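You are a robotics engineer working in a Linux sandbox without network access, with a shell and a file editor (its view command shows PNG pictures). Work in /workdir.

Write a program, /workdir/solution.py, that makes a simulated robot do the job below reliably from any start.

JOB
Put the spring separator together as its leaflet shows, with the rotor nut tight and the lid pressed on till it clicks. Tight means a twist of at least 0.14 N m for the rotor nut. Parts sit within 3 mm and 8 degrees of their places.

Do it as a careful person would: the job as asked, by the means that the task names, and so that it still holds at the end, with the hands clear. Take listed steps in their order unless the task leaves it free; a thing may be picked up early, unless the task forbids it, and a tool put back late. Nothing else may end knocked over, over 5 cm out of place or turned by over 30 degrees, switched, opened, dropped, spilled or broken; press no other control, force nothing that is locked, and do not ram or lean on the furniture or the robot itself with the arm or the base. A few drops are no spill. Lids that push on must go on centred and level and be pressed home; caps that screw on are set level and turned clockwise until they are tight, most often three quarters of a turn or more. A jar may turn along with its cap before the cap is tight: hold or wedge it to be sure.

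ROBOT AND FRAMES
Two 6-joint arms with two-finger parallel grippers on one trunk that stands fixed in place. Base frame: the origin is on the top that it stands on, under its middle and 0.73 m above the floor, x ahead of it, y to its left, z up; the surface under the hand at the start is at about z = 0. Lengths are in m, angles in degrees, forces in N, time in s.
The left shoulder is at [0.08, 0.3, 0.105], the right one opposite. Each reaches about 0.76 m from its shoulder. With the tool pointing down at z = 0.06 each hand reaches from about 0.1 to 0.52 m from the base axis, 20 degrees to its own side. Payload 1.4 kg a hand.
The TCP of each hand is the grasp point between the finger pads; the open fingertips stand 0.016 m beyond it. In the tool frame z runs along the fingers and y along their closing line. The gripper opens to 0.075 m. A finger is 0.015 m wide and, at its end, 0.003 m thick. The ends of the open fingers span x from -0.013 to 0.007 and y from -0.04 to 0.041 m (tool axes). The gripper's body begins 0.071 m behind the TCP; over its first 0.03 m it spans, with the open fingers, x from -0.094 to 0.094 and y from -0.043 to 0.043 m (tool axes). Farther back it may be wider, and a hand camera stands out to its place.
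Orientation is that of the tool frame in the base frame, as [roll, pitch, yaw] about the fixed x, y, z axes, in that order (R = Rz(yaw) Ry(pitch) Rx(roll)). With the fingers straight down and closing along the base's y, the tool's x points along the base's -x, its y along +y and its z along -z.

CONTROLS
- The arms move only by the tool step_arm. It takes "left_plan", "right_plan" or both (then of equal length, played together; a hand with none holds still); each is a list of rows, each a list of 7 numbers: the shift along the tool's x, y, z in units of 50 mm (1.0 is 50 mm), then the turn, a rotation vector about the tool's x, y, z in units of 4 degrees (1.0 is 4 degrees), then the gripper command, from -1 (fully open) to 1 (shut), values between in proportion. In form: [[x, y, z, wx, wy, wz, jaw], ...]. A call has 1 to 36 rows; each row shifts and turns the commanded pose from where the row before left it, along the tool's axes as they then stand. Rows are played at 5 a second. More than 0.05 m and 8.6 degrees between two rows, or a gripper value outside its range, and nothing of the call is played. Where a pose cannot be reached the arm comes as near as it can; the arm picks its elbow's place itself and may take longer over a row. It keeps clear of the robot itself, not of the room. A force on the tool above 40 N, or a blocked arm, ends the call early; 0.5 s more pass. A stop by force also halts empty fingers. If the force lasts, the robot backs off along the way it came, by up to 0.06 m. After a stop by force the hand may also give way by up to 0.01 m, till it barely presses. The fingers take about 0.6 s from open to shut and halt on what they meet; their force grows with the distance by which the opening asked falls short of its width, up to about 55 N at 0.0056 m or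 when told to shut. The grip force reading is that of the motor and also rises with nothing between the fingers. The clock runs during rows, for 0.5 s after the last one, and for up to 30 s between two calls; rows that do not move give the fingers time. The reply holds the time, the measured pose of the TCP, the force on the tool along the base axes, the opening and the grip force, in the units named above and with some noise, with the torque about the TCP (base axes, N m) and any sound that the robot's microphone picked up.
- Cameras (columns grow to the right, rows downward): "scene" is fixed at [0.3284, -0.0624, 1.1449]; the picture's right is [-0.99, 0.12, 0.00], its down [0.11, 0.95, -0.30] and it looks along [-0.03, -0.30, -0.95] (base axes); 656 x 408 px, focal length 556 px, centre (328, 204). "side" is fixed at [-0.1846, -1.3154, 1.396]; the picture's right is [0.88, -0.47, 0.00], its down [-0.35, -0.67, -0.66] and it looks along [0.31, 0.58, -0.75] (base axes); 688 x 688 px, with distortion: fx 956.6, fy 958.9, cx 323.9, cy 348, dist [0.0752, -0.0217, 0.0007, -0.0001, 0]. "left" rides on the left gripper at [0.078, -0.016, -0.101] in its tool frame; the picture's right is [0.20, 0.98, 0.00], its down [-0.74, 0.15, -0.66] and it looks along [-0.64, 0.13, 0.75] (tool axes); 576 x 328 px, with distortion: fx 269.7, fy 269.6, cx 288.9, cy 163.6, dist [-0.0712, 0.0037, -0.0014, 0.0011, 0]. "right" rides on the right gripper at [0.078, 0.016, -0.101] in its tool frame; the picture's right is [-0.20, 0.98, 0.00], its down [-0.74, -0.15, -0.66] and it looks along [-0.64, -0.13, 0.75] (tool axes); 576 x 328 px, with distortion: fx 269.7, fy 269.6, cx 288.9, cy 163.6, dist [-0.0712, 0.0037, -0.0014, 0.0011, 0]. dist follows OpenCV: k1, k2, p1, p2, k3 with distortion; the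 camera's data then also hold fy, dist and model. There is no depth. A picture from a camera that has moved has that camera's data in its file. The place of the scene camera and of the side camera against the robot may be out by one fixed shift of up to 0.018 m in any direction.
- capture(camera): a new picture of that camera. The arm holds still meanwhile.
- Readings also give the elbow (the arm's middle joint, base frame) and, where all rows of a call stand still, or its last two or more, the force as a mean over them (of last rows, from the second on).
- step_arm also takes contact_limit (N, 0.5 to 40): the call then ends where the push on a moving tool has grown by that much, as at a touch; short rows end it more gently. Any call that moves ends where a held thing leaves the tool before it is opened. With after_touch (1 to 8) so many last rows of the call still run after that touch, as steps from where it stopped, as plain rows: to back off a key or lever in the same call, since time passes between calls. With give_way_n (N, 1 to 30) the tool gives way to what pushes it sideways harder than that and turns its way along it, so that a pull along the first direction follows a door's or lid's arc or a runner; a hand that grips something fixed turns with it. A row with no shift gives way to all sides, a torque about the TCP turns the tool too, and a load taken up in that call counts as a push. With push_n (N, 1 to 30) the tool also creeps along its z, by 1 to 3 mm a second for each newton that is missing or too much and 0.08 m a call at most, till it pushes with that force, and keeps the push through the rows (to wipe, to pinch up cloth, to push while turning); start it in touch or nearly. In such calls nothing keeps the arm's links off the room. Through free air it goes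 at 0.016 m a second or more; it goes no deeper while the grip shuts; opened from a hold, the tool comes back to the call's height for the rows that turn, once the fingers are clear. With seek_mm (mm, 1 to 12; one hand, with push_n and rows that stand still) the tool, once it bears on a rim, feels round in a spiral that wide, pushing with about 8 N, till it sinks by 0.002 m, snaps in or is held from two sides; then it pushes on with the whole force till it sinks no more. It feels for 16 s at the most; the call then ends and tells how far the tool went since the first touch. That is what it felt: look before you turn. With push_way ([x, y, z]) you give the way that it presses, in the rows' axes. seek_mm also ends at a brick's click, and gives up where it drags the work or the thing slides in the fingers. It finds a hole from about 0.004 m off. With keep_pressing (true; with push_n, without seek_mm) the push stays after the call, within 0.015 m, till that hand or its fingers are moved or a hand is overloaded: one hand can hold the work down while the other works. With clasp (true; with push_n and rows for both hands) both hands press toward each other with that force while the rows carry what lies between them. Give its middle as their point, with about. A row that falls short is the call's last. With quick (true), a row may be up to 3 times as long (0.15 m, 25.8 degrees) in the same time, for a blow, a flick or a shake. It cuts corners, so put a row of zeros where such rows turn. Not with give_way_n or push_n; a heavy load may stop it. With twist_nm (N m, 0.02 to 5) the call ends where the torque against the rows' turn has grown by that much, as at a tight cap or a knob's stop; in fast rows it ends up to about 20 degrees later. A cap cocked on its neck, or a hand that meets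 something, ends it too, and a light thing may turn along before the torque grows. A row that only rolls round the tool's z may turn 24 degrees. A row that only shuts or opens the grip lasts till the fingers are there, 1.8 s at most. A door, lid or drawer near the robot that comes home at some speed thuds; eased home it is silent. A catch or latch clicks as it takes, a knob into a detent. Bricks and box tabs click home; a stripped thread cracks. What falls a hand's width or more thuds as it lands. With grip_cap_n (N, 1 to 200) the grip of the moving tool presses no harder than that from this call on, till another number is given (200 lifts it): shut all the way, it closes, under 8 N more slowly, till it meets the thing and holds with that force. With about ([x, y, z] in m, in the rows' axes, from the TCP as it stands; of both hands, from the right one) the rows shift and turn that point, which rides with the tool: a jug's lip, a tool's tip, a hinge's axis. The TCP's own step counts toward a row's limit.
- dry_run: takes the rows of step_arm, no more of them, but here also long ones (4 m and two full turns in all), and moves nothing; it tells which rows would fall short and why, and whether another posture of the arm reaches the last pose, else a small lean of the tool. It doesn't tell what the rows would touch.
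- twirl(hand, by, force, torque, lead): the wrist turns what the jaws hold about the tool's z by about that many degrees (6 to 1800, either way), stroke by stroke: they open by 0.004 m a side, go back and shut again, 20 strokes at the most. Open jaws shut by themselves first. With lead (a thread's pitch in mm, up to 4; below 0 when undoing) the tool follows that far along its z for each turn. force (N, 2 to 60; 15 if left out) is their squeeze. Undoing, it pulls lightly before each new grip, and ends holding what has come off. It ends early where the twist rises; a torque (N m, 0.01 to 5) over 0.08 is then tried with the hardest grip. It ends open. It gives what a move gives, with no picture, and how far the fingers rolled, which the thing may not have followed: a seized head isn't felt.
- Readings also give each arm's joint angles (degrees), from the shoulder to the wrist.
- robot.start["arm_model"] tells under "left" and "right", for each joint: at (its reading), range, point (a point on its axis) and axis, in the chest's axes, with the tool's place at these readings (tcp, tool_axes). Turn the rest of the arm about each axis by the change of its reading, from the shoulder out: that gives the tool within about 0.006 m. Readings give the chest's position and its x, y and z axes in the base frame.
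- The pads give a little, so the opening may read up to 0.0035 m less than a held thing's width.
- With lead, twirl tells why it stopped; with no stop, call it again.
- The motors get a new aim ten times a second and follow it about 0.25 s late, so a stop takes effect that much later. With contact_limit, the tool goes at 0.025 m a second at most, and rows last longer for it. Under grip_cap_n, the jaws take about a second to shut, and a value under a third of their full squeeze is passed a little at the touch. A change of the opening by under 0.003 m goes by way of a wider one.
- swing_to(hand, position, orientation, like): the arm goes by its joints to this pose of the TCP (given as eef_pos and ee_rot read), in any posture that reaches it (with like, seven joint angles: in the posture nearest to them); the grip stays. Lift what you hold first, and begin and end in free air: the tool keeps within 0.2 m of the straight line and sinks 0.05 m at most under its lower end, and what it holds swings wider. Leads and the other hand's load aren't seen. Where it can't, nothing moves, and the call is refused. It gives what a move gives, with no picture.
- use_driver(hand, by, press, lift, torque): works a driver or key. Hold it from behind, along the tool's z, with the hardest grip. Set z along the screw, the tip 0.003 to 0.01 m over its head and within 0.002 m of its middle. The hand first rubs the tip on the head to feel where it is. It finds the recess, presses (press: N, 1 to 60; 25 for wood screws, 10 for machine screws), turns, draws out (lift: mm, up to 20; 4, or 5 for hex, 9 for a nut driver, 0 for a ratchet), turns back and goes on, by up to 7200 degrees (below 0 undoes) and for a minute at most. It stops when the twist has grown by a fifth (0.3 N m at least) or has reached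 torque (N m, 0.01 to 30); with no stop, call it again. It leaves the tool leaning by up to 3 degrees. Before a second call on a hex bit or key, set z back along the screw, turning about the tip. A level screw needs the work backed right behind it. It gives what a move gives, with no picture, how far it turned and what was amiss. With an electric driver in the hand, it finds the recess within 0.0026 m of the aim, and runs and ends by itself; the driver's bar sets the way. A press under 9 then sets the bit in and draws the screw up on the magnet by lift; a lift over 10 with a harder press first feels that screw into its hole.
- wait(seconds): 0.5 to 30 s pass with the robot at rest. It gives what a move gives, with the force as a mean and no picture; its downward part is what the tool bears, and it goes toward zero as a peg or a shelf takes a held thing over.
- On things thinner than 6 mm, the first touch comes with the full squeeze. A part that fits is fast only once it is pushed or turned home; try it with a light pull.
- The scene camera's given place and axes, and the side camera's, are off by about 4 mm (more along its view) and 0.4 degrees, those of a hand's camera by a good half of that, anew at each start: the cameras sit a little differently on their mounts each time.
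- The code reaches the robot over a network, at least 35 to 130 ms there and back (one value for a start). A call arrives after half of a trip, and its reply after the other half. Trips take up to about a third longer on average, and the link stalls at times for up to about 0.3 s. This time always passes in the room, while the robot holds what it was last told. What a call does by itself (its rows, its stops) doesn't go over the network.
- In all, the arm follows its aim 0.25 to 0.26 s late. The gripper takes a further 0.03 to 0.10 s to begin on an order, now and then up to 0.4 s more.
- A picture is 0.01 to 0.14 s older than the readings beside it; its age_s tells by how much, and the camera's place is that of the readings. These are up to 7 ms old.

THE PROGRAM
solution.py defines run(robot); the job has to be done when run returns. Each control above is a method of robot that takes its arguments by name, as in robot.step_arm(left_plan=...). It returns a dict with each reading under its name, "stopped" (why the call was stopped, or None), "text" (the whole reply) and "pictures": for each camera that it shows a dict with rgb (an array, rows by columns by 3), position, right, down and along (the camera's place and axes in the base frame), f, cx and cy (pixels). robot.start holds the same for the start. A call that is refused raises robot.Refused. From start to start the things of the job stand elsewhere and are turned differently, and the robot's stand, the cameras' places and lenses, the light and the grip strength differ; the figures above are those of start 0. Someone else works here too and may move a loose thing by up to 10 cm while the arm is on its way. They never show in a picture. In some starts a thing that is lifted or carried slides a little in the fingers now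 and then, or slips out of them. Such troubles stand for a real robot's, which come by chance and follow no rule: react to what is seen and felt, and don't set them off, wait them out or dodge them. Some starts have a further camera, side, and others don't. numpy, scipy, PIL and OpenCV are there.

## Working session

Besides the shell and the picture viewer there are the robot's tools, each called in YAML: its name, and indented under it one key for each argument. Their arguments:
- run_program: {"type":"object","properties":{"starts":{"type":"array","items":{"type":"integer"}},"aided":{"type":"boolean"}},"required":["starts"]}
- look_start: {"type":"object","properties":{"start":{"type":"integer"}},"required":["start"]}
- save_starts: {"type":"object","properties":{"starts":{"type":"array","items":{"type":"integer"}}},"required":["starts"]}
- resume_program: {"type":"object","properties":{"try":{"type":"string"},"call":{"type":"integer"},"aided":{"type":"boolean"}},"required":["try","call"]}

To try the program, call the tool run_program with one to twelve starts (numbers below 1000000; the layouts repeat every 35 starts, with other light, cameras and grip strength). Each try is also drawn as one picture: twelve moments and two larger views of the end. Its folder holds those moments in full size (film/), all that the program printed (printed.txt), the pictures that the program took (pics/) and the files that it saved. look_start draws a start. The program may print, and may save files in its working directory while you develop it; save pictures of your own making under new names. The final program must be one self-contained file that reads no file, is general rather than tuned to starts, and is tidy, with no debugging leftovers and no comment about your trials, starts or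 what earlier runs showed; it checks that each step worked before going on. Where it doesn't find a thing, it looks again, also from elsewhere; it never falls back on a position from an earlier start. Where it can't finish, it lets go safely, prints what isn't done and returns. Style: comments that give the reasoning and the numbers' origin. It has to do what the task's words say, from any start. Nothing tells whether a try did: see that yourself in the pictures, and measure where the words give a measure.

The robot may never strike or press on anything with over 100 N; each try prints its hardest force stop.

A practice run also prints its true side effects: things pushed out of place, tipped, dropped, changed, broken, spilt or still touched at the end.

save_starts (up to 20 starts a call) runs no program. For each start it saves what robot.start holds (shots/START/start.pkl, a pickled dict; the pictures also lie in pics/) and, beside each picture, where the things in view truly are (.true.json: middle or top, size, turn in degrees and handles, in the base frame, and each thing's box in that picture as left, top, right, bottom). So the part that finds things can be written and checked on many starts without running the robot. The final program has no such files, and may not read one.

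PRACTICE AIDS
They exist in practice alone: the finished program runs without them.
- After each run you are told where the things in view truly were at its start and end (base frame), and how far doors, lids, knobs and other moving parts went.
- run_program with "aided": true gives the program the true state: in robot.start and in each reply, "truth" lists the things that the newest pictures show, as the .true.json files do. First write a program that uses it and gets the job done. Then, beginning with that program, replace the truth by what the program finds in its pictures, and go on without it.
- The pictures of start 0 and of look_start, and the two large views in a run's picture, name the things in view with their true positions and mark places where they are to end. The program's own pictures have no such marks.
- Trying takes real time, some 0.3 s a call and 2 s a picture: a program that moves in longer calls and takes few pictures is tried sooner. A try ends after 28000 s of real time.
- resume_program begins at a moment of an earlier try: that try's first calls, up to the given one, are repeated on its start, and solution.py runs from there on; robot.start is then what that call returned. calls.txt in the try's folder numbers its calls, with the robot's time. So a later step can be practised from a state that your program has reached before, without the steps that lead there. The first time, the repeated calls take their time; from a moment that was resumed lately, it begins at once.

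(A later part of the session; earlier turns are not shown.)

View /tmp/a.png

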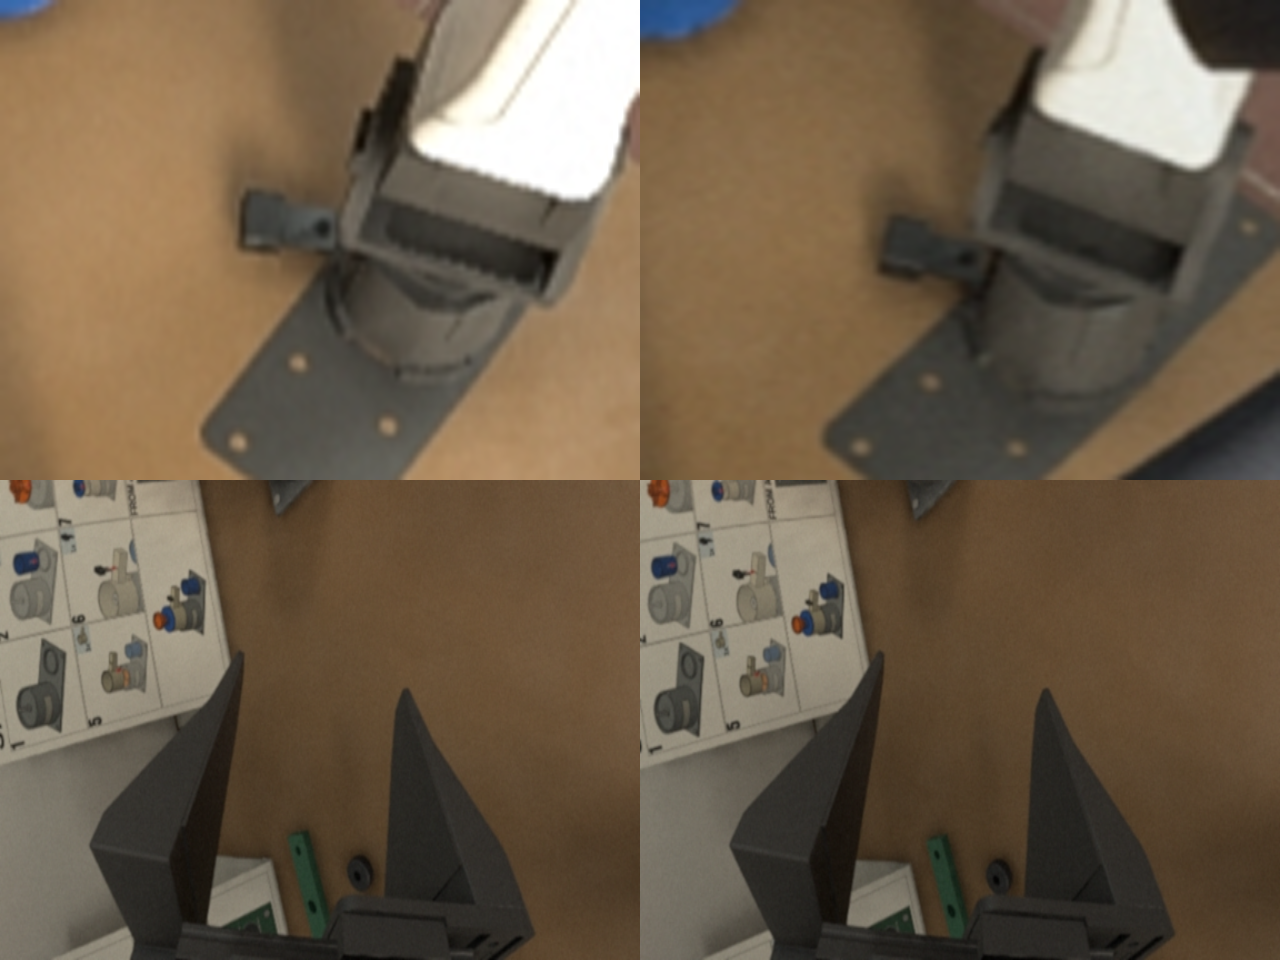

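```bash
cd /workdir/src; wc -l *.py; cat p7_plan.py
```

```text
    97 p1_math.py
   206 p2_shapes.py
   286 p3_view.py
   338 p4_arm.py
   203 p5_world.py
   251 p6_look.py
   373 p7_plan.py
   576 p8_work.py
   103 p9_debug.py
  2433 total
# ---------------------------------------------------------------- getting about

ROOMY = 40     # clearances beyond this are all the same
CRUISE = 72    # a hand travels this high: over the tallest loose part (62), wherever it has been moved to
RISE = 30      # a part is lifted this far straight up
SHOVE = 60     # how far the fingers go to push a part out of a corner; the first 14 mm are air
NUT_GAP = 36   # the opening between two strokes: 6 mm a side
CANTS = turn(Z, [0, -12, 12])


class Planner:
    """Finds postures and ways that keep an arm clear of everything known."""

    def __init__(self, world):
        self.world = world

    def scene(self, fitted=(), gone=()):
        """Where everything is, or would be with these parts fitted and those out of the way."""
        places = {thing: (thing.pose, thing.seated) for thing in self.world.things}
        places.update({part: (part.place, True) for part in fitted if not part.seated})
        return {thing: place for thing, place in places.items() if thing not in gone}

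    def clearance(self, arm, joints, scene=None, gap=None):
        """For each posture, the least distance of the arm, load and all, from anything else.

        With a `gap` it is for grasping, once the other arm is home. The table and what is
        assembled are known so well that a fingertip's millimetre from them then counts as 3.5.
        """
        hand = arm.outside() if gap is None else arm.hand(gap)
        links, fixed = arm.link_balls(joints), arm.chain.carriers < 2
        points = np.concatenate([apply(arm.tool(joints), hand[:, :3]), links[:, ~fixed]], 1)
        radii = np.r_[hand[:, 3], arm.chain.radii[~fixed]]
        scale = np.where(radii == 0, 1 if gap is None else 3.5, 1)
        # The table stands in a corner, with walls 380 mm behind the base and 860 mm left of it.
        # Another kit takes up its left end, from about half a metre on, with posts 120 mm tall.
        base = self.world.base
        back, left = (points[..., i] + radii - (base.pose[i, 3] if base.spot else np.inf) for i in (0, 1))
        under = scale * (points[..., 2] - radii - 125 * (left > 450))
        room = np.min([under, 380 - back, 860 - left], (0, 2), initial=ROOMY)
        for barred in arm.barred:
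            room[np.abs(joints - barred)[:, :5].max(1) < 5] = 0
        # The robot itself: the post, the other arm, and this arm's own foot and upper arm.
        some = (radii > 0) | (np.arange(len(radii)) % 8 == 0)
        other = self.world.other(arm)
        balls = np.vstack([POLE, other.balls(other.joints if gap is None else other.home)[2 * len(FINGER):]])
        balls[len(POLE):, 3] += 12  # the robot itself won't bring its arms closer
        apart = cdist(points[:, some].reshape(-1, 3), balls[:, :3]) - balls[:, 3]
        room = np.minimum(room, (apart.min(1).reshape(len(room), -1) - radii[some]).min(1))
        # It stops a hand 8 mm from its own upper arm, and its plate is solid up to the first joint.
        close = np.flatnonzero((hand[:, 2] < -20) | (np.arange(len(hand)) % 8 == 0))
        own = length(points[:, close, None] - links[:, None, fixed]) - arm.chain.radii[fixed] - radii[close, None]
        room = np.minimum(room, own.min((1, 2)) - 5)
        for foot in (arm.foot, other.foot):
            outside = length(np.maximum(np.abs(points[:, close] - foot) - PLATE, 0)) - radii[close]
            room = np.minimum(room, outside.min(1))
        for thing, (place, seated) in (scene or self.scene()).items():
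            padding = radii + 5 * (thing in self.world.leaflets)  # these are seen only from afar
            shape, local, weight = thing.shape, apply(inverse(place), points), scale ** seated
            within = room[:, None] / weight + padding
            row, column = np.nonzero(np.max([np.abs(local[..., i] - shape.middle[i]) - shape.size[i] / 2
                                             for i in range(3)], 0) < within)
            apart = shape.distance(local[row, column], within[row, column]) - padding[column]
            np.minimum.at(room, row, apart * weight[column])
        return room

    def way(self, arm, goal):
        """The readings, row by row, of a short and clear way to the goal.

        It is the cheapest path over stops above both ends. A leg is checked only once it
        is part of such a path, and then costs the more, the more room it lacks.
        """
        ends, hand = np.array([arm.aim, goal]), arm.outside()
        tools = arm.tool(ends)

        def room(postures):
            lowest = (apply(arm.tool(postures), hand[:, :3])[..., 2] - hand[:, 3]).min(1)
            return np.c_[lowest, self.clearance(arm, postures)]

        def lack(postures):
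            far = length(arm.tool(postures)[:, None, :3, 3] - tools[:, :3, 3])
            wanted = (at_ends + far[..., None] * [0.5, 0.3] - 3).min(1).clip(None, [CRUISE, 25])
            lacking = (wanted - room(postures)).clip(0)
            return np.where(lacking[:, 1] > 0.6 * wanted[:, 1].clip(0), np.inf, lacking @ [0.25, 1])

        at_ends = room(ends)  # near its ends a way can't have much more room than they have
        backed = [shift(far * Z) @ tools for far in (35, 80)] + [tools @ shift(-far * Z) for far in (35, 80)]
        stops = [ends - [0, lift, 0, 0, 0, 0] for lift in (8, 18, 32)] + [arm.joints_for(arm.eased(T)) for T in backed]
        stops += [[(swing, *bend, roll) for swing in (*ends[:, 0], ends[:, 0].mean(), ends[:, 0].mean() / 2)
                   for bend in (DRAWN_IN, UPRIGHT) for roll in ends[:, 5]]]
        stops = np.vstack(stops)
        stops = stops[arm.chain.margin(stops) > 0]
        stops = np.vstack([ends, stops[lack(stops) < 10]])
        costs = 5 + (np.abs(stops[:, None] - stops) * [1, 1, 1, 1, 0.5, 0.2]).max(-1)
        checked = set()
        while True:
            before, route = dijkstra(costs, indices=0, return_predecessors=True)[1], [1]
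            if before[1] < 0:
                arm.barred.append(goal)
                raise Setback('there is no clear way for the %s arm' % arm.name)
            while route[0]:
                route.insert(0, before[route[0]])
            legs = list(zip(route, route[1:]))
            new = [leg for leg in legs if leg not in checked]
            if not new:
                log('way', arm.name, len(checked), len(stops), route, '%.1f' % max(lack(arm.joint_line(stops[a], stops[b], 15)).max() for a, b in legs))
                return np.vstack([arm.joint_line(stops[a], stops[b]) for a, b in legs])
            a, b = new[0]
            costs[a, b] += 20 * lack(arm.joint_line(stops[a], stops[b], 15)).max()
            checked.add((a, b))

    def vantages(self, arm, target, distances, least=20, lean=20):
        """Postures from which the hand's camera has the target between the picture's edge and the fingertips."""
        heading = np.degrees(np.arctan2(*(target - arm.foot)[1::-1]))
        leans = motion([(0, 0, 0, aside, -out, 0)
                        for out in range(60, -lean, -15) for aside in range(-lean, lean + 1, 20)])
        turns = turn(Z, heading) @ leans[:, None] @ turn(Z, np.arange(-120, 121, 20)) @ DOWN
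        spots = apply(arm.eye, np.outer(distances, unit(np.array([0, -0.3, 1]))))
        joints = arm.joints_for((shift(target) @ turns[:, :, None] @ shift(-spots)).reshape(-1, 4, 4))
        joints = joints[arm.chain.margin(joints) > 3]
        eyes, tips = arm.camera(joints, arm.errors)[:, :3, 3], arm.tool(joints)[:, :3, 3]
        joints = joints[(angle_between(unit(eyes - target), Z) < 55) & (tips[:, 2] > CRUISE + TIP)]
        return joints[self.clearance(arm, joints) > least] if len(joints) else joints

    def sight(self, arm, postures, target):
        """For each posture, by how much the camera's line to the target misses the things that stand about."""
        eyes = arm.camera(postures, arm.errors)[:, :3, 3]
        points = (target + (eyes - target)[:, None] * np.linspace(0.1, 0.8, 22)[:, None]).reshape(-1, 3)
        apart = [thing.distance(points).reshape(len(eyes), -1).min(1)
                 for thing in self.world.things if length(thing.middle - target) > 8]
        return np.min(apart, 0, initial=ROOMY)

    def free_spots(self, part, shun=None):
        """Places on the table with room for the part and a hand, the best first. Around the base there is table."""
        world = self.world
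        spots = TABLE_GRID[(length(TABLE_GRID - world.base.middle * [1, 1, 0]) < 220) & (TABLE_GRID[:, 0] > 130)]
        astray = [other.let_downs[-1] for other in world.parts
                  if other.let_downs and not other.spot and other is not part]
        for point in astray + [shun] * (shun is not None):
            spots = spots[length((spots - point)[:, :2]) > 170]
        room = np.full(len(spots), np.inf)
        for thing in world.things:
            if thing is not part:
                points = apply(thing.pose, thing.shape.points[::3])
                room = np.minimum(room, length(spots[:, None, :2] - points[:, :2]).min(1))
                room[thing.distance(spots + 3 * Z) < 0] = 0
        room -= max(20, *part.shape.size / 2)
        merit = np.minimum(room, 60) - 0.15 * np.abs(length(spots - world.main.foot) - 340)
        best = []
        for i in np.argsort(-merit):
            if room[i] > 10 and all(length(spots[i] - other) > 70 for other in best):
                best.append(spots[i])
        return best[:5]

    def free_places(self, part, rests, shun=None):
        """These ways of lying, at those spots."""
        for spot, lies in product(self.free_spots(part, shun), rests):
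            middle = apply(lies, part.shape.middle[None])[0] * [1, 1, 0]
            for yaw in range(0, 360, 30) if part.period or abs(lies[2, 2]) < 0.99 else [0]:
                yield shift(spot) @ turn(Z, yaw) @ shift(-middle) @ lies

    def strokes(self, arm, nut, height, tool):
        """The longest clockwise run of turns, 8 degrees apart, for a hand at `tool` on the nut on its stud."""
        yaws = np.arange(360, -360, -8)
        joints = arm.joints_for(nut.place @ shift(height * Z) @ turn(Z, yaws) @ tool)
        able = arm.chain.margin(joints) > 1.5
        if able.any():
            able[able] = self.clearance(arm, joints[able], self.scene(gone=[nut]), NUT_GAP) > 2.5
        return max(np.split(yaws, np.flatnonzero(~able)), key=len)[1:]

    def ease(self, part, scene):
        """The least cost of just picking the part up."""
        cost = np.inf
        for arm in self.world.arms:
            if cost > 30:
                cost = min(cost, Station(self, arm, part, scene, part.pose).carry()[0])
        return cost

    def stopover(self, part, places, goal, limit=np.inf):
        """The errand to the best of these places for going on to the goal; None if the two cost over the limit."""
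        best, now, main = (limit, None), self.scene(), goal.arm
        stops = [Station(self, main, part, goal.scene, place) for place in places]
        for arm in (main, self.world.other(main)):
            here, untried, handover = Station(self, arm, part, now, part.pose), list(stops), 30 * (arm is not main)
            least = here.carry()[0] + handover + 8  # a gain of under 8 isn't worth the search
            for _ in stops[:30]:
                stop = min(untried, key=lambda stop: stop.bounds(goal).min())
                untried.remove(stop)
                if least + stop.bounds(goal).min() < best[0] and least + stop.carry(goal)[0] < best[0]:
                    cost, hold = here.carry(Station(self, arm, part, now, stop.place, leave=True))
                    cost += handover + stop.carry(goal)[0]
                    if cost < best[0]:
                        best = cost, Errand(arm, part, hold, stop.place)
        log('errand', part.name, '%.0f' % best[0])
        return best[1]

    def errand(self, part, direct=True, shun=None):
        """The best next move for a part, or None.

        Where no grasp serves both ends, the part is set down on the way, better placed or turned.
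        """
        main, gate = self.world.main, part is self.world.gate
        then = self.scene(fitted=self.world.parts[:self.world.parts.index(part)])
        seat, toppled = Station(self, main, part, then), part.pose[2, 2] < 0.9 and not gate
        cost, hold = np.inf, None
        if direct and not toppled:
            cost, hold = Station(self, main, part, self.scene(), part.pose).carry(seat)
        errand = hold and Errand(main, part, hold, None)
        if cost > 45:
            places = self.free_places(part, part.rests[:1 + gate], shun)  # on edge, the gate offers its broad faces
            errand = self.stopover(part, places, seat, cost - 15) or errand  # 15 for the risk of handling it twice
        upright = toppled and not errand and list(self.free_places(part, part.rests[:1]))
        if upright:  # to get there, it must first lie on its side and point a handy way
            righted = Station(self, main, part, then, upright[0], leave=True)
            for lies in part.rests[1:-1]:
                errand = errand or self.stopover(part, self.free_places(part, [lies], shun), righted)
        return errand

    def shove(self, part):
        """For a flat part that no grasp reaches: how to push it, with shut fingers, to where one does; or None."""
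        world, arm, scene = self.world, self.world.main, self.scene()
        points = apply(part.pose, part.shape.points)
        tall = points[:, 2].max() > 30
        if tall and part is not world.gate:
            return None  # it would topple; only a gate that stands on its head is meant to
        sole = points[points[:, 2] < points[:, 2].min() + 1.5].mean(0) * [1, 1, 0]
        leans = motion([(0, 0, 0, x, y, 0) for x in range(-30, 31, 15) for y in range(-30, 31, 15)])
        turns = (leans[:, None] @ turn(Z, range(0, 360, 30)) @ DOWN).reshape(-1, 4, 4) @ shift([-TIP_MIDDLE, 0, -TIP])
        best = np.inf, None
        for way in turn(Z, range(0, 360, 30))[:, :3, 0]:
            places = shift(np.outer([15, 30, SHOVE - 14], way)) @ part.pose
            swept = apply(places, part.shape.points[::4]).reshape(-1, 3)
            if world.overlaps(part, places[-1]) or any(
                    thing.distance(swept).min() < 2 for thing in world.things if thing is not part):
                continue
            tools = shift(sole + way * (((points - sole) @ way).min() - 14) + (28 if tall else 5.5) * Z) @ turns
            joints = arm.joints_for(np.stack([arm.drawn_back(tools), tools, shift(SHOVE * way) @ tools], 1))
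            able = arm.chain.margin(joints).min(1) > 3
            if able.any():
                room = np.min([self.clearance(arm, joints[able, i], self.scene(gone=[part] * (i == 2)), 0)
                               for i in range(3)], 0)
                cost = 200 / max(room.max(), 1) + Station(self, arm, part, scene, places[-1]).carry()[0]
                if room.max() > 4 and cost < best[0]:
                    best = cost, Shove(arm, part, tools[able][room.argmax()], SHOVE * way)
        log('shove', part.name, best[0], best[1] and best[1].by)
        return best[1]

    def next_move(self, part):
        """What to do next so as to fit this part, and without shutting in a later one."""
        parts = self.world.parts
        loose = [other for other in parts if other.spot and not other.seated and other is not part]
        first, direct = part, not part.spot.propped  # laid flat first, its tilt is known
        for other in loose:
            rest = [thing for thing in loose if thing is not other]
            in_seat = part.shape.distance(apply(inverse(part.place) @ other.pose, other.shape.points)).min() < 4
            afterwards = self.ease(other, self.scene([part], rest))
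            if in_seat or afterwards > 25 and afterwards > self.ease(other, self.scene(gone=rest + [part])) + 6:
                first, direct = other, False
                break
        errand = self.errand(first, direct) or self.shove(first)
        if errand:
            return errand
        # Loose parts may be in the hand's way: move the one whose absence helps most, or else the nearest.
        others = [other for other in loose + [part] if other is not first]
        if self.ease(first, self.scene(gone=others)) + 10 < self.ease(first, self.scene()):
            blocker = min(others, key=lambda other: (round(min(self.ease(first, self.scene(gone=[other])), 99) / 10),
                                                     length(other.middle - first.middle)))
            errand = self.errand(blocker, False, shun=first.middle)
        errand = errand or not direct and self.errand(part)
        if not errand:
            first.lost(first.pose)  # perhaps it was seen wrongly
            for arm in self.world.arms:
                arm.barred.clear()
            raise Setback('there is no way to grasp the ' + first.name)
        return errand


class Hold(NamedTuple):
    grasp: Grasp
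    turned: np.ndarray  # the turn of the part that makes no difference
    gap: float          # how far to open


class Errand(NamedTuple):
    arm: Arm
    part: Part
    hold: Hold
    stop: np.ndarray  # where to set it down; None for its seat


class Shove(NamedTuple):
    arm: Arm
    part: Part
    tool: np.ndarray  # where the hand begins
    by: np.ndarray


class Station:
    """The ways in which an arm can hold a part at one place: by each grasp, at each turn that makes no difference."""

    def __init__(self, planner, arm, part, scene, stop=None, grasps=None, leave=False):
        """`stop` is where the part lies, or where the hand is to `leave` it; None stands for its seat."""
        place, rise = (part.place, part.over) if stop is None else (stop, RISE)
        lying = abs(place[2, 2]) < 0.5
        if stop is None:
            slants, dislike = part.slants, 5
        elif leave:
            slants, dislike = part.tips[int(lying)], 1
        else:  # a lying part may be picked up with the hand canted; the pads set it square
            slants, dislike = CANTS if lying and part.spot and stop is part.pose else SQUARE, 3
        self.planner, self.arm = planner, arm
        self.place, self.scene = place, {thing: where for thing, where in scene.items() if thing is not part}
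        self.grasps, self.known = grasps or part.grasps, {}
        self.own = np.array([grasp.cost for grasp in self.grasps])
        self.turns = (part.turns[:, None] @ slants).reshape(-1, 4, 4)
        if leave:  # tipped, it still just touches the table
            lowest = apply(place @ self.turns, part.shape.points)[..., 2].min(1)
            self.turns = inverse(place) @ shift(np.outer(lowest[0] - lowest, Z)) @ place @ self.turns
        tools = place @ self.turns @ np.array([grasp.pose for grasp in self.grasps])[:, None]
        self.rough = np.full(tools.shape[:2], np.inf)      # the costs, but for clearance
        self.joints = np.zeros(tools.shape[:2] + (5, 6))   # at the part, drawn back from it, and with it lifted
        # Fingers that point down, more or less, stay off the table and can get there.
        hand = arm.hand(self.grasps[0].width)
        able = tools[..., 2, 2] < -0.4
        able[able] = (tools[able][:, 2] @ np.c_[hand[:, :3], np.ones(len(hand))].T - hand[:, 3]).min(1) > 0.7
        if able.any():  # a part that is already held gets more leeway than was planned with
            able[able] = arm.chain.margin(arm.joints_for(tools[able])) > (-6 if arm.load else -2)
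        if able.any():
            tools = tools[able][:, None]
            drawn = arm.eased(tools @ shift(np.outer([0, 0.4, 1], -BACK * Z)), TIP * Z)
            lifted = arm.eased(shift(np.outer([0.4, 1], rise * Z)) @ tools, (inverse(tools) @ place)[..., :3, 3])
            stops = np.concatenate([drawn, lifted], 1)
            self.joints[able] = arm.joints_for(stops)
            margin = arm.chain.margin(self.joints[able]).min(1)
            tipped = length(twist_of(inverse(tools) @ stops[:, [0, -1]])[..., 3:])
            lean, cant = angle_between(tools[:, 0, :3, 2], -Z), np.abs(90 - angle_between(tools[:, 0, :3, 1], Z))
            awkward = 0.1 * lean + 0.3 * cant
            self.rough[able] = np.where(margin > 1, 40 / np.clip(margin, 3, 20) + awkward + tipped @ [3, 1], np.inf)
        self.rough += np.tile(dislike * length(twist_of(slants)[:, 3:]), len(part.turns))
        self.least = self.rough.min(1) + 3  # what each grasp costs here at least

    def best(self, index):
        """The least cost of one grasp here, clearance included, and the hold that has it."""
        if index not in self.known:
            grasp, best = self.grasps[index], (np.inf, None)
            for play, extra in ((16, 0), (8, 8)):  # a narrow opening asks for a surer aim
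                gap, able = min(grasp.width + play, WIDEST), np.flatnonzero(self.rough[index] + extra + 3 < best[0])
                room = np.full(len(able), np.inf)
                for stops in self.joints[index].swapaxes(0, 1):
                    if len(able):
                        room = np.minimum(room, self.planner.clearance(self.arm, stops[able], self.scene, gap))
                        able, room = able[room > 2.5], room[room > 2.5]
                costs = self.rough[index, able] + extra + 60 / np.minimum(room, 20)
                if costs.min(initial=np.inf) < best[0]:
                    best = costs.min(), Hold(grasp, self.turns[able[costs.argmin()]], gap)
            self.known[index], self.least[index] = best, best[0]
        return self.known[index]

    def bounds(self, goal=None):
        """For each grasp, the least that it can cost to take the part from here (to the goal)."""
        return self.own + self.least + (goal.least if goal else 0)

    def carry(self, goal=None):
        """The least cost of taking the part from here (to the goal), and the hold for it."""
        bounds, best = self.bounds(goal), (np.inf, None)
        for index in np.argsort(bounds):
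            if bounds[index] >= best[0] - 3:
                break
            cost = self.own[index] + (goal.best(index)[0] if goal else 0)
            if cost < best[0] and cost + self.best(index)[0] < best[0]:
                best = cost + self.best(index)[0], self.best(index)[1]
        return best
```

```bash
cd /workdir/src; cat p6_look.py
```

```text
class World:
    """The things on the table and the robot's ways of looking at them."""

    def __init__(self, robot):
        self.robot = robot
        self.arms = [Arm(robot, 'right'), Arm(robot, 'left')]
        pictures = robot.start['pictures']
        self.cameras = [FixedCamera(name, pictures[name]) for name in ('scene', 'side') if name in pictures]
        self.survey = Survey(self.arms + self.cameras)
        self.base = Thing('base', base_shape(), 'grey', 360)
        self.base.seated = True
        upright, over = (0, 0, 0), (0, 180, 0)
        self.cup = Part('catch cup', cup_shape(), 'blue', 0, [upright, (0, 87, 0), over])
        self.rotor = Part('rotor', rotor_shape(), 'orange', 90)
        self.nut = Part('rotor nut', nut_shape(), 'steel', 0, [upright, (0, 90, 0), over])
        sideways = (89.4, 12.5, -12.5), (-89.4, 12.5, 12.5)  # rolled over until the chute's end touches
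        self.drum = Part('drum', drum_shape(), 'cream', 360, [upright, *sideways, over])
        self.gate = Part('chute gate', gate_shape(), 'black', 180, [(0, 90, 0), (90, 0, 0), over])
        self.lid = Part('lid', lid_shape(), 'blue', 0)
        self.hopper = Part('hopper', hopper_shape(), 'orange', 0, [upright, (0, 63.7, 0), over])
        self.cup.held(55, shift([50 * Z]), (10, 6))
        self.rotor.held(20, shift(19.5 * Z) @ turn(Z, np.arange(0, 90, 15)), (7, 5, 3, 1))
        self.nut.held(24.2, shift([8 * Z]), (5, 3.5, 2, 0.5))
        for x in (62, 72, 88):
            self.drum.held(24, shift([x, 0, 37]) @ turn(Z, [0, 180]), (7,), cost=(x - 62) / 5)
        wall = turn(Z, np.arange(0, 360, 30))[:, None] @ shift([0, 38.75, 58]) @ turn(Z, [0, 180])
        self.drum.held(5, wall.reshape(-1, 4, 4), (5,), asides=(1, 4.5, 8), cost=30)
        head = shift([29.3 * Z])
        self.gate.held(21.6, head, (3.5, 2, 0.5, -1), asides=(-1, 0, 1), leans=range(33, 62, 4))
        self.gate.held(21.6, head, (3.5, 1.5, -0.5, -2.5), asides=(-6, -3, 0, 3, 6), leans=range(60, 151, 10))
        self.gate.held(37, motion([[0, 0, 18.5, 90, 0, 0]]) @ turn(Y, 90) @ turn(Z, [0, 180]), (3.5, 2, 0.5), cost=8)
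        self.gate.held(11.2, head @ turn(Z, 90), (4, 2), cost=4, leans=range(0, 92, 7))
        self.lid.held(32, shift([20 * Z]), (6, 4, 2, 0))
        self.hopper.held(56, shift([41 * Z]), (8, 5))
        # These serve after a fall: the chute of a lying drum, and the foot of an upturned drum, cup or hopper.
        flanks = shift([72, 0, 36.75]) @ turn(X, [-90, 90])[:, None] @ turn(Z, [0, 180])
        self.drum.held(21.5, flanks.reshape(-1, 4, 4), (6,), cost=10, leans=(0, 15, 30))
        foot = turn(Z, [60, 90, 120])[:, None] @ shift([0, 38.75, 4]) @ turn(X, 180) @ turn(Z, [0, 180])
        self.drum.held(5, foot.reshape(-1, 4, 4), (5,), asides=(1, 4.5, 8), cost=30)
        self.cup.held(50.3, shift([10 * Z]), (6,), cost=10, leans=(120, 135, 150))
        self.hopper.held(20.4, shift([6 * Z]), (5, 3), cost=10, leans=(120, 130, 140, 150))
        self.cup.fitted(self.base, (98, 0, 5.5), (6.5,), over=25, twist=5)
        self.rotor.fitted(self.base, (0, 0, 73), (36, 22), over=48, twist=22)
        self.nut.fitted(self.base, (0, 0, 99), (10,), over=28, twist=22)
        self.drum.fitted(self.base, (0, 0, 70), (8,), over=54, twist=3)
        self.gate.fitted(self.drum, (68, 0, 29), (18.5,), over=30, twist=2)
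        self.lid.fitted(self.drum, (0, 0, 54.8), (7.2,), over=22, twist=3.5)
        self.hopper.fitted(self.lid, (0, 0, 12.5), (14.5,), over=27, twist=12)
        # The slot is cut in a thin plate and is 1.4 mm wider than the blade, so the gate can lean by 20 degrees.
        self.gate.pivot = 17.5
        self.gate.slants = shift(17.5 * Z) @ turn(Y, [0, -4, 4, -8, 8, -12, 12]) @ shift(-17.5 * Z)
        # Let go with about half the tilt that would topple it, a part rights itself.
        for part, axis, tilts in ((self.cup, Y, (22, 22)), (self.nut, Y, (22, 14)), (self.drum, X, (26, 18)),
                                  (self.gate, Z, (0, 14)), (self.hopper, Y, (8, 26))):
            part.tips = [turn(axis, [0, -tilt, tilt]) for tilt in tilts]
        for part, loose in ((self.nut, (5.5, 0)), (self.lid, (5.5, 0)), (self.gate, (0, 20))):
            part.loose = part.slack = loose
        self.rest = Thing('gate rest', rest_shape(), 'wood', 180)
        self.leaflets = [Thing('leaflet', leaflet_shape(), 'paper', 360) for _ in range(2)]
        self.parts = [self.cup, self.rotor, self.nut, self.drum, self.gate, self.lid, self.hopper]

    @property
    def things(self):
        return [thing for thing in [self.base, self.rest] + self.leaflets + self.parts if thing.spot]

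    @property
    def main(self):
        """The arm that does the fitting; the other only fetches what that one can't reach."""
        return min(self.arms, key=lambda arm: length(arm.foot - self.base.middle) if self.base.spot else 0)

    def other(self, arm):
        return self.arms[arm is self.arms[0]]

    def view(self, rig, picture=None):
        """A picture, with the robot's own parts marked in it."""
        picture = picture or self.robot.capture(camera=rig.name)['pictures'][rig.name]
        joints = np.zeros(6)
        if rig in self.arms:
            # The picture's own pose is given ten times as finely as the tool's.
            taken = frame([picture['right'], picture['down'], picture['along']], picture['position'])
            joints = rig.joints = rig.chain.joints_for(taken @ inverse(rig.seat))
        view = View(picture, rig, joints)
        view.solids = self.others(view, None)
        balls = np.vstack([POLE] + [arm.balls(arm.joints) for arm in self.arms if arm is not rig])
        if rig in self.arms:  # a hand's camera sees its own arm up to the wrist
            balls = np.vstack([balls, np.c_[rig.link_balls(joints), rig.chain.radii][rig.chain.carriers < 3]])
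        view.cover_balls(apply(view.from_base, balls[:, :3]), balls[:, 3] + 6)
        if rig in self.arms:
            for finger in rig.fingers(rig.opening):
                view.cover_block(apply(inverse(rig.eye), finger), 5)
            view.cover_block(apply(inverse(rig.eye), PALM_FACE), 5)
        return view

    def others(self, view, thing):
        """What may hide the thing in this view."""
        placed = [(other, other.pose) for other in self.things]
        placed += [(arm.load, arm.pose @ arm.grip) for arm in self.arms if arm.load]
        return [(other.shape, view.from_base @ place) for other, place in placed if other is not thing]

    def note(self, thing, fit, spot):
        thing.spot = spot
        log(MERITS.update({thing: fit.merit}))
        fit.view.seen.add(thing)
        spot.seen_by.add(fit.view.rig)
        self.survey.add(fit, spot)

    def track(self, view, thing):
        """Fit a thing where it should be. If it is plainly not there, forget its place."""
        spot = thing.spot
        pose, others = view.from_base @ spot.pose, self.others(view, thing)
        share = view.outline(thing.shape, pose, others)[3]
        if share < 0.15 or (view.rig in self.arms and length(pose[:3, 3]) > 450):
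            return
        if spot.vague and view.rig in self.arms:
            if share > 0.7:
                self.search(view, thing, thing.middle)
            return
        fit = view.find_near(thing, pose, others, self.survey.doubt(view, spot) + np.diag(LEEWAY ** 2))
        if not fit or fit.merit < 0.36 or self.survey.surprise(fit, spot) > 40: log('    track', thing.name, 'share %.2f' % share, fit and 'merit %.2f chi %.1f' % (fit.merit, self.survey.surprise(fit, spot)))
        loose, close = thing in self.parts and not thing.seated, length(pose[:3, 3]) < 190
        # A hand that holds the gate may see the cream drum from low down, against the pale wall.
        faint = thing is self.drum and any(arm.load is self.gate for arm in self.arms)
        # From close by, the nut mirrors the hand or the table and may fit by only 0.2; bare table fits by 0.1.
        gone = not fit or fit.merit < (0.15 if thing is self.nut and close else 0.22)
        if fit and fit.merit > (0.24 if faint else 0.31 if loose else 0.36) * spot.plainness:
            limit = 15 if loose and share > 0.7 and close else 40  # a close look counts most
            if self.survey.surprise(fit, spot) < limit or thing is self.base and fit.merit > 0.5:  # it can't move
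                self.note(thing, fit, spot)
            elif thing in self.parts and share > (0.25 if thing.seated else 0.4):
                # It has been nudged, along the table or within its seat's play.
                place = view.pose @ fit.pose
                slid = shift((place - spot.pose)[:3, 3] * [1, 1, 0]) @ spot.pose
                self.note(thing, fit, Spot(place if thing.seated else slid, spot.spread, spot.pivot))
        elif loose and gone and share > 0.7 and view.rig in (*self.arms, *spot.seen_by):
            thing.lost(spot.pose)  # a fixed camera that has never seen it may have an elbow in its way

    def search_seat(self, view, part):
        """Look for a part at its seat, however it lies there; tells whether it was seen."""
        spot = Spot(part.place @ shift(2 * Z), np.maximum(ASKEW, SLOTTED * (part is self.gate)), part.pivot)
        fit = view.find_near(part, view.from_base @ spot.pose, self.others(view, part), self.survey.doubt(view, spot))
        log('search seat', part.name, fit and 'merit %.2f share %.2f' % (fit.merit, fit.share))
        if fit and fit.merit > 0.38 and fit.share > 0.3:
            self.note(part, fit, spot)
            return True
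        return False

    def search(self, view, thing, near=None):
        """Look for a thing all over the picture, or `near` a point; tells whether it was found."""
        others, afar = self.others(view, thing), view.rig not in self.arms
        reach, swing = max(20, 0.7 * thing.shape.radius), 180
        if thing in self.leaflets:  # they stand in a row at the back, facing the robot
            seeds, reach, swing = [(500, y, 0) for y in range(-500, 601, 100)], 70, 6
        else:
            seeds = list(view.blobs(thing, others)[:6]) if near is None else [near * [1, 1, 0]]
        if self.base.spot and (thing is self.gate or thing.let_downs):  # these may lie on the base's plate
            seeds += [seed + 6.5 * Z for seed in seeds if self.base.distance(seed[None] + 3 * Z) < 10]
        found = [(0, None)]
        for toppled, lies in enumerate(thing.rests):
            # Only what has gone astray may have toppled.
            if toppled and (not thing.let_downs or afar and best_of(found)[0] > 0.55):
                break
            for seed in seeds:
                score, place = view.find_on_table(thing, seed, lies, others, reach, swing)
                if score < 0.4 or self.overlaps(thing, place):
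                    continue
                spot = Spot(place, PROPPED if self.propped(thing, place) else STANDING, thing.pivot)
                spot.vague = afar and bool(thing.let_downs) and len(thing.rests) > 1
                fit = view.align(thing, view.from_base @ place, others, self.survey.doubt(view, spot), score)
                if fit and fit.sure:
                    middle = apply(place, thing.shape.middle[None])
                    doubts = sum(length(middle - old)[0] < 15 for old in thing.let_downs)
                    if thing in self.parts and self.base.spot and middle[0, 1] > self.base.pose[1, 3] + 340:
                        doubts += 2  # the other kit's parts lie there, and some look alike from afar
                    merit = fit.merit * min(1, 0.4 + 0.7 * fit.share) * 0.85 ** doubts
                    log('   cand', toppled, '%.2f' % merit, middle[0].round())
                    # With more ways of lying to choose from, more specks fit one of them by chance.
                    if merit > (0.48 if toppled and near is None else 0.4 * spot.plainness):
                        # The nut looks much the same upside down, so the way up that it last had goes first.
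                        turned_over = thing is self.nut and lies[2, 2] * thing.way_up < -0.5
                        found.append((merit * (0.8 if turned_over else 1), (fit, spot)))
        best = best_of(found)[1]
        log('search', view.rig.name, thing.name, np.sort([f[0] for f in found])[:0:-1].round(2)[:4], best and (apply(best[1].pose, thing.shape.middle[None])[0].round(), round(best[1].pose[2, 2], 2), best[1].spread is PROPPED))
        if best:
            self.note(thing, *best)
        return bool(best)

    def propped(self, thing, place):
        """Whether the thing may not lie flat there: a leaflet, or a lying part that all but touches something."""
        points = apply(place, thing.shape.points[::4])
        return thing in self.leaflets or place[2, 2] < 0.99 and any(
            other.distance(points).min() < 4 for other in self.things if other is not thing)

    def overlaps(self, thing, place):
        """Whether the thing would stand in another there, or on an arm's mounting plate."""
        middle = apply(place, thing.shape.middle[None])[0]
        if any((np.abs(middle - arm.foot) < PLATE)[:2].all() for arm in self.arms):
            return True
        if thing in self.leaflets:
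            return any(other.spot and length(other.middle - middle) < 400 for other in self.leaflets)
        if thing is not self.base and self.base.spot and self.base.distance(middle[None]) < 1:
            return True
        return any(length((other.middle - middle)[:2]) < 25 for other in self.things if other not in (thing, self.base))

    def fit_load(self, view, grip):
        """The score of the held part's best fit near this grip, and that fit; None if there is no good one."""
        arm, A = view.rig, adjoint(inverse(grip) @ shift(10 * Z))
        pose, slid = inverse(arm.eye) @ grip, A @ np.diag(SLIDE ** 2) @ A.T
        fits = [view.find_near(arm.load, pose, self.others(view, arm.load), wider * slid) for wider in (0.25, 1, 4)]
        # A wide search may lay all edges of a thin part on one strong line, so a far fit has to be the better by far.
        offs = [(twist_of(inverse(pose) @ fit.pose), fit) for fit in fits if fit and fit.merit > 0.36]
        return best_of([(fit.merit - 0.007 * off @ inverse(slid) @ off, fit) for off, fit in offs] + [(0.25, None)])

    def follow_load(self, view):
        """Bring the held part's place in the fingers up to date.

        The camera sees it from the same side every time, so a second picture adds nothing, and one
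        says little about its distance. The grasp told that better, unless the part has slid since.
        """
        arm = view.rig
        fit, A = self.fit_load(view, arm.grip)[1], adjoint(inverse(arm.anchor) @ shift(10 * Z))
        if not fit:
            log('  load', arm.load.name, 'NOT SEEN')
            return
        held, slid = (A @ np.diag(spread ** 2) @ A.T for spread in (HELD, SLIDE))
        root, target = Survey.whitened(fit)
        miss = target - root @ twist_of(inverse(arm.eye @ fit.pose) @ arm.anchor)
        for doubt in (held, slid):
            pull = np.linalg.solve(np.eye(6) + root @ doubt @ root.T, miss)
            arm.grip = arm.anchor @ motion(doubt @ root.T @ pull)
            log('  load', arm.load.name, 'merit %.2f share %.2f chi %.1f' % (fit.merit, fit.share, miss @ pull), 'off anchor', twist_of(shift(-10 * Z) @ arm.grip @ inverse(arm.anchor) @ shift(10 * Z)), 'open %.1f' % arm.opening)
            if miss @ pull < 25:
                break
        if doubt is slid:
            arm.anchor = arm.grip

    def look(self, rig, picture=None, search=False, mark=None):
        """Take a picture and bring all places up to date by it; but not if it fails to show the `mark`."""
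        view = self.view(rig, picture)
        for thing in sorted(self.things, key=lambda thing: thing is not mark):
            if thing not in self.leaflets and (mark in (None, thing) or mark in view.seen):
                self.track(view, thing)
        log('look', rig.name, ' '.join('%s %.2f' % (t.name[-5:], m) for t, m in MERITS.items() if t in view.seen))
        if search:
            # Of two things of one colour, the one whose model doesn't fit the other comes first.
            for thing in (*self.leaflets, self.base, self.drum, self.lid, self.cup, self.rotor, self.hopper,
                          self.rest, self.gate, self.nut):
                if not thing.spot and not any(arm.load is thing for arm in self.arms):
                    self.search(view, thing)
        return view
```

```bash
cd /workdir/src; sed -n 1,300p p8_work.py
```

```text
# ---------------------------------------------------------------- the work

# After a miss, the aim moves by these mm along the tool's x and y; x first, which the camera judges worse.
RETRIES = np.array([(0, 0, 0), (1.2, 0, 0), (-1.2, 0, 0), (0, 1.2, 0), (0, -1.2, 0), (2.6, 0, 0), (-2.6, 0, 0)])
TIGHT = 0.32  # N m as read: the job's 0.14, the wrist's own friction (up to 0.12), and some to spare
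# The job takes about 20 steps. It is given up after so many steps, or setbacks, or a third as many alike.
STEPS, PATIENCE = 100, 21


class Insertion:
    """Small moves of a held part at its seat. Heights are those of its foot over the seat."""

    def __init__(self, world, arm, turned):
        self.world, self.arm, self.part, self.turned = world, arm, arm.load, turned
        self.aside = np.zeros(3)

    @property
    def seat(self):
        return shift(self.aside) @ self.part.place @ self.turned

    @property
    def offset(self):
        """How the part lies to its seat: x, y, its height, and its turns."""
        return twist_of(inverse(self.seat) @ self.arm.pose @ self.arm.grip)

    @property
    def height(self):
        return self.offset[2]

    def joints(self, height, offsets=np.zeros(6)):
        arm = self.arm
        return arm.joints_for(arm.eased(self.seat @ shift(height * Z) @ motion(offsets) @ inverse(arm.grip)))

    def log(self, what):
        arm = self.arm
        log('   ' + what, self.offset, 'F', arm.force, 'M', arm.torque, 'lag', arm.joints - arm.aim, 'open %.1f' % arm.opening)

    def look(self):
        view = self.world.look(self.arm)
        self.world.follow_load(view)
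        return view

    def hover(self, height):
        """Go to this height; gives how far to the side the part then is."""
        self.arm.play(self.arm.joint_line(self.arm.aim, self.joints(height), 6))
        self.log('hover %.1f' % height)
        return length(self.offset[:2])

    def centre(self, entry, retry):
        """Bring the part onto its mark, just over an entry. The joints stick and slip, so it takes a few goes."""
        self.aside = length(retry) * unit(self.arm.pose[:3, :3] @ retry * [1, 1, 0])
        self.hover(entry + 7)
        self.look()
        for height in (3.5, 2, 1.5, 1.5, 1.5, 1.5):
            if self.hover(entry + height) < 0.5 and height < 3:
                return

    def rub(self, height, radius, rows=36):
        """Readings that spiral out to this radius and back. A rim that is twisted meanwhile slips more easily."""
        t = np.linspace(0, 1, rows + 1)[1:]
        swell, phase = radius * np.minimum(1.2 * t, 6 - 6 * t), 2 * np.pi * rows / 9 * t
        path = self.joints(height, np.c_[swell * np.cos(phase), swell * np.sin(phase), np.zeros((rows, 3)),
                                         self.part.twist * np.sin(phase / 2)])
        return path[(self.arm.chain.margin(path) > 0) | (t == 1)]

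    def press(self, force):
        """Push straight down with about this force."""
        self.arm.play([self.joints(self.height) + self.arm.springs(-force * Z)] * 2, free=False)
        self.log('press %.1f' % force)

    def enter(self, entry):
        """Get the part past an entry. A command 4 mm too deep presses with 2.5 N."""
        for retry in RETRIES:
            self.centre(entry, retry)
            for rubbing in (False, True):
                if rubbing:
                    self.arm.play(self.rub(self.height - 2, 2), free=False)
                self.arm.play([self.joints(entry - 4.5)] * 2, free=False)
                self.log('rubbed' if rubbing else 'down')
                if self.height < entry - 2.5:
                    return
        raise Setback('the %s does not go in' % self.part.name)

    def bed(self):
        """Take the part down to its seat, and rub it where it sticks."""
        self.arm.play(self.arm.joint_line(self.arm.aim, self.joints(-1.5), 3), free=False)
        for force in (2.5, 4, 7):
            self.press(force)
            if self.height < 2:
                return
            self.arm.play(self.rub(self.height - force, force / 2, 18), free=False)
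        if self.height > 4:  # any less may be the part's droop in the fingers: the camera will tell
            raise Setback('the %s sticks on its way in' % self.part.name)

    def slot(self, entry):
        """Lower the gate into the chute.

        Under 1 N on the overhanging chute tips the loose drum, and the arm can't feel that little. So
        the blade goes down by short steps, and the camera tells whether the chute went down with it.
        """
        drum = self.part.carrier
        for retry in RETRIES:
            self.centre(entry, retry)
            level, seat = drum.pose, self.seat
            for depth in (1, 2.5, 4, 5.5):
                self.arm.play(self.rub(entry - depth, 1.5, 18) if depth < 2 else self.joints(entry - depth))
                seen = drum in self.look().seen
                self.log('slot %.1f' % depth)
                log('   drum', twist_of(inverse(level) @ drum.pose))
                if not seen or angle_between(level[:3, 2], drum.pose[:3, 2]) > 2.5:
                    break
                if self.height < entry - 3.5:
                    for height in (entry - 8, 5, 1.5):  # let go any higher, it may tip out
                        self.hover(height)
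                    return
            self.arm.line(self.arm.eased(seat @ shift((entry + 7) * Z) @ inverse(self.arm.grip)))
            self.world.search_seat(self.world.view(self.arm), drum)
            if not drum.in_place:
                break
        raise Setback('the gate does not go in')

    def catch(self):
        """Tells whether the nut rests on its thread, 5 to 7 mm up. Upside down, it drops right over the stud."""
        for _ in range(3):
            self.press(2.5)
        return self.height > 3.2

    def stroke(self, first, last):
        """Turn the nut clockwise between these angles, under a light push; tells whether it came tight.

        On a tight nut the pads slip at about 0.5 N m, and soon roll off it. The robot's own stop on twist
        can't tell that from the joints' friction, so the twist is read after every short turn.
        """
        arm, yaw, step = self.arm, first, 24
        while yaw - step >= last:
            yaw -= step
            self.turned = turn(Z, yaw)
            path = self.joints(self.height, np.outer([2, 1, 0], np.eye(6)[5] * step / 3))
            arm.play(path + arm.springs(-2.5 * Z), free=False)
            self.log('twist %.0f' % yaw)
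            if arm.torque[2] > TIGHT and step < 24:
                return True
            step = 3 if arm.torque[2] > 0.19 else 24  # a rise is tested by slow turns
        return False

    def click(self):
        """Press the lid ever harder until it clicks, at 11 to 14 N; tells whether it did."""
        for force in (5, 9, 12, 15, 18, 22, 27):
            self.press(force)
            if 'snap' in self.arm.heard or 'click' in self.arm.heard:
                return True
        return False


class Fitter:
    def __init__(self, robot):
        self.world = World(robot)
        self.planner = Planner(self.world)
        self.calibrated = set()

    # ------------------------------------------------------------ looking

    def travel(self, arm, joints):
        """Go to a posture. After a brisk stop the links swing for a second, which the readings don't show."""
        for _ in range(2):  # a row that starts at a joint's end may fall a little short
            way = np.vstack([arm.aim, self.planner.way(arm, joints)])
            if arm.play(np.vstack([way[1:-1], joints + np.outer([0.5, 0.2, 0.05, 0, 0, 0, 0], way[-2] - joints)])):
                return
            if arm.reply['stopped']:
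                break
        arm.barred.append(joints)
        raise Setback('the %s arm was stopped on its way' % arm.name)

    def park(self, arm):
        if np.abs(arm.joints - arm.home).max() > 5:
            self.travel(arm, arm.home)

    def choose_homes(self):
        """Each arm waits swung outward, as far as the wall lets it."""
        for arm in self.world.arms:
            outward = np.sign(arm.foot[1]) * arm.chain.signs[0]
            homes = np.array([[70 * outward, *UPRIGHT, 0], [35 * outward, *UPRIGHT, 0], [0, *DRAWN_IN, 0]])
            arm.home = homes[self.planner.clearance(arm, homes).argmax()]

    def take_stock(self):
        world = self.world
        for camera in world.cameras:
            world.look(camera, world.robot.start['pictures'][camera.name], search=True)
        for arm in world.arms:
            arm.play(arm.joint_line(arm.aim, arm.aim - [0, 20, 0, 0, 0, 0]))  # up, from whatever it starts beside

    def inspect(self, arm, point, distances=(220, 260), apart=0, along=0 * Z):
        """Look at a point from a near posture with a free view; if it can be,
        `apart` degrees from the present one and `along` a line."""
        self.park(self.world.other(arm))
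        postures = self.planner.vantages(arm, point, distances)
        if not len(postures):
            postures = self.planner.vantages(arm, point, (190, 240, 320), 12, 40)
        if not len(postures):
            raise Setback('the %s hand gets no view of %s' % (arm.name, point.round()))
        far = np.abs(postures - arm.joints).max(1)
        costs = far + 500 * (far < apart) + 8 * np.maximum(12 - self.planner.sight(arm, postures, point), 0)
        costs -= 400 * np.abs(unit(arm.camera(postures, arm.errors)[:, :3, 3] - point) @ along)
        self.travel(arm, postures[costs.argmin()])
        return self.world.look(arm, search=True)

    def examine(self, arm, part):
        """Get the arm's own camera to see a part, from up to three sides; else it isn't where it was thought to be."""
        try:
            for apart in (0, 40, 60):
                if part.spot and arm not in part.spot.seen_by:
                    self.inspect(arm, part.middle, apart=apart)
        finally:
            if part.spot and arm not in part.spot.seen_by:
                part.lost(part.pose)

    def overlook(self, swing=None):
        """Look from above, with the arms at home or the main one drawn in and swung elsewhere."""
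        world = self.world
        self.park(world.other(world.main))
        self.park(world.main) if swing is None else self.travel(world.main, np.r_[swing, DRAWN_IN, 0])
        for camera in world.cameras:
            world.look(camera, search=True)

    def find(self, thing):
        """Look for a thing from above, with the arm aside one way and another; then at its seat; then all over."""
        world, thing.sought = self.world, True
        for swing in (None, 0, 50):
            self.overlook(swing)
            if not thing.spot and not swing and thing in world.parts and thing.carrier.seated and thing.let_downs:
                if world.search_seat(self.inspect(world.main, apply(thing.place, thing.shape.middle[None])[0]), thing):
                    thing.seated = thing is world.nut or thing.in_place and thing is not world.lid
            if thing.spot:
                return
        points = [np.array([x, y, 20.0]) for x in (200, 380) for y in range(-550, 200, 150)]
        for point in thing.let_downs[-1:] + points:
            arm = min(world.arms, key=lambda arm: length(arm.foot - point))
            self.park(world.other(arm))
            if len(self.planner.vantages(arm, point * [1, 1, 0], (280, 340))):
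                self.inspect(arm, point * [1, 1, 0], (280, 340))
            if thing.spot:
                return
        del thing.let_downs[:-1]  # it may be at one of those places after all
        raise Setback('the %s is nowhere to be seen' % thing.name)

    def calibrate(self, arm, thing):
        """Look at a thing from postures that differ as much as they can: this shows the arm's errors."""
        self.park(self.world.other(arm))
        postures = self.planner.vantages(arm, thing.middle, (210, 250), 35)
        if len(postures):
            chosen = [np.abs(postures - arm.joints).max(1).argmin()]
            for _ in range(6):
                chosen.append(length((postures[:, None] - postures[chosen]) * [1, 1, 1, 1, 1, 0.5]).min(1).argmax())
            for joints in sorted(postures[chosen], key=lambda joints: joints[5]):
                self.travel(arm, joints)
                self.world.look(arm, mark=thing)
        self.calibrated.add(arm)

    def verify(self, part, view=None):
        """Make sure that a part lies in its seat; where it doesn't, it has to be fitted again."""
        world = self.world
        if view and part in view.seen and part.in_place and part is not world.gate:
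            return
        # One view says little about depth, so a doubt is settled by more. The gate's lean shows only edge on.
        middle = apply(part.place, part.shape.middle[None])[0]
        distances, along = ((180, 220), part.place[:3, 1]) if part is world.gate else ((220, 260), 0 * Z)
        for apart in (15, 30, 50):
            view = self.inspect(world.main, middle, distances, apart, along)
            seen = part in view.seen or world.search_seat(view, part)
            log('verify', part.name, bool(seen), part.offset)
            if seen and part.in_place:
                return
        # A nut that is still on its stud is never pulled at, only screwed on further; a leaning gate is squared.
        part.slack = part.loose
        part.seated = part is world.nut or part is world.gate and part.in_place
        if not seen:
            part.lost(part.place)
        raise Setback('the %s is not in its seat' % part.name)

    # ------------------------------------------------------------ handling

    def grasp(self, arm, part, hold):
        def tool():
            return part.pose @ hold.turned @ hold.grasp.pose

        self.park(self.world.other(arm))
        planned, arm.gap = tool(), hold.gap
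        self.travel(arm, arm.joints_for(arm.drawn_back(planned)))
        # A last look: the part or a neighbour may have been moved meanwhile.
        seen = part in self.world.look(arm, search=True).seen
        if not part.spot or length((tool() - planned)[:3, 3]) > 6:
            raise Setback('the %s is not where it was' % part.name)
        if not seen and not part.spot.doubted:
            part.spot.doubted = True
            part.spot.seen_by.discard(arm)
            raise Setback('the %s wants a second look' % part.name)
        if self.planner.clearance(arm, arm.joints_for(tool())[None], self.planner.scene(gone=[part]), hold.gap)[0] < 1:
            raise Setback('something is in the way of the hand')
        arm.close_in(tool())
        off = twist_of(inverse(arm.pose) @ tool())
```

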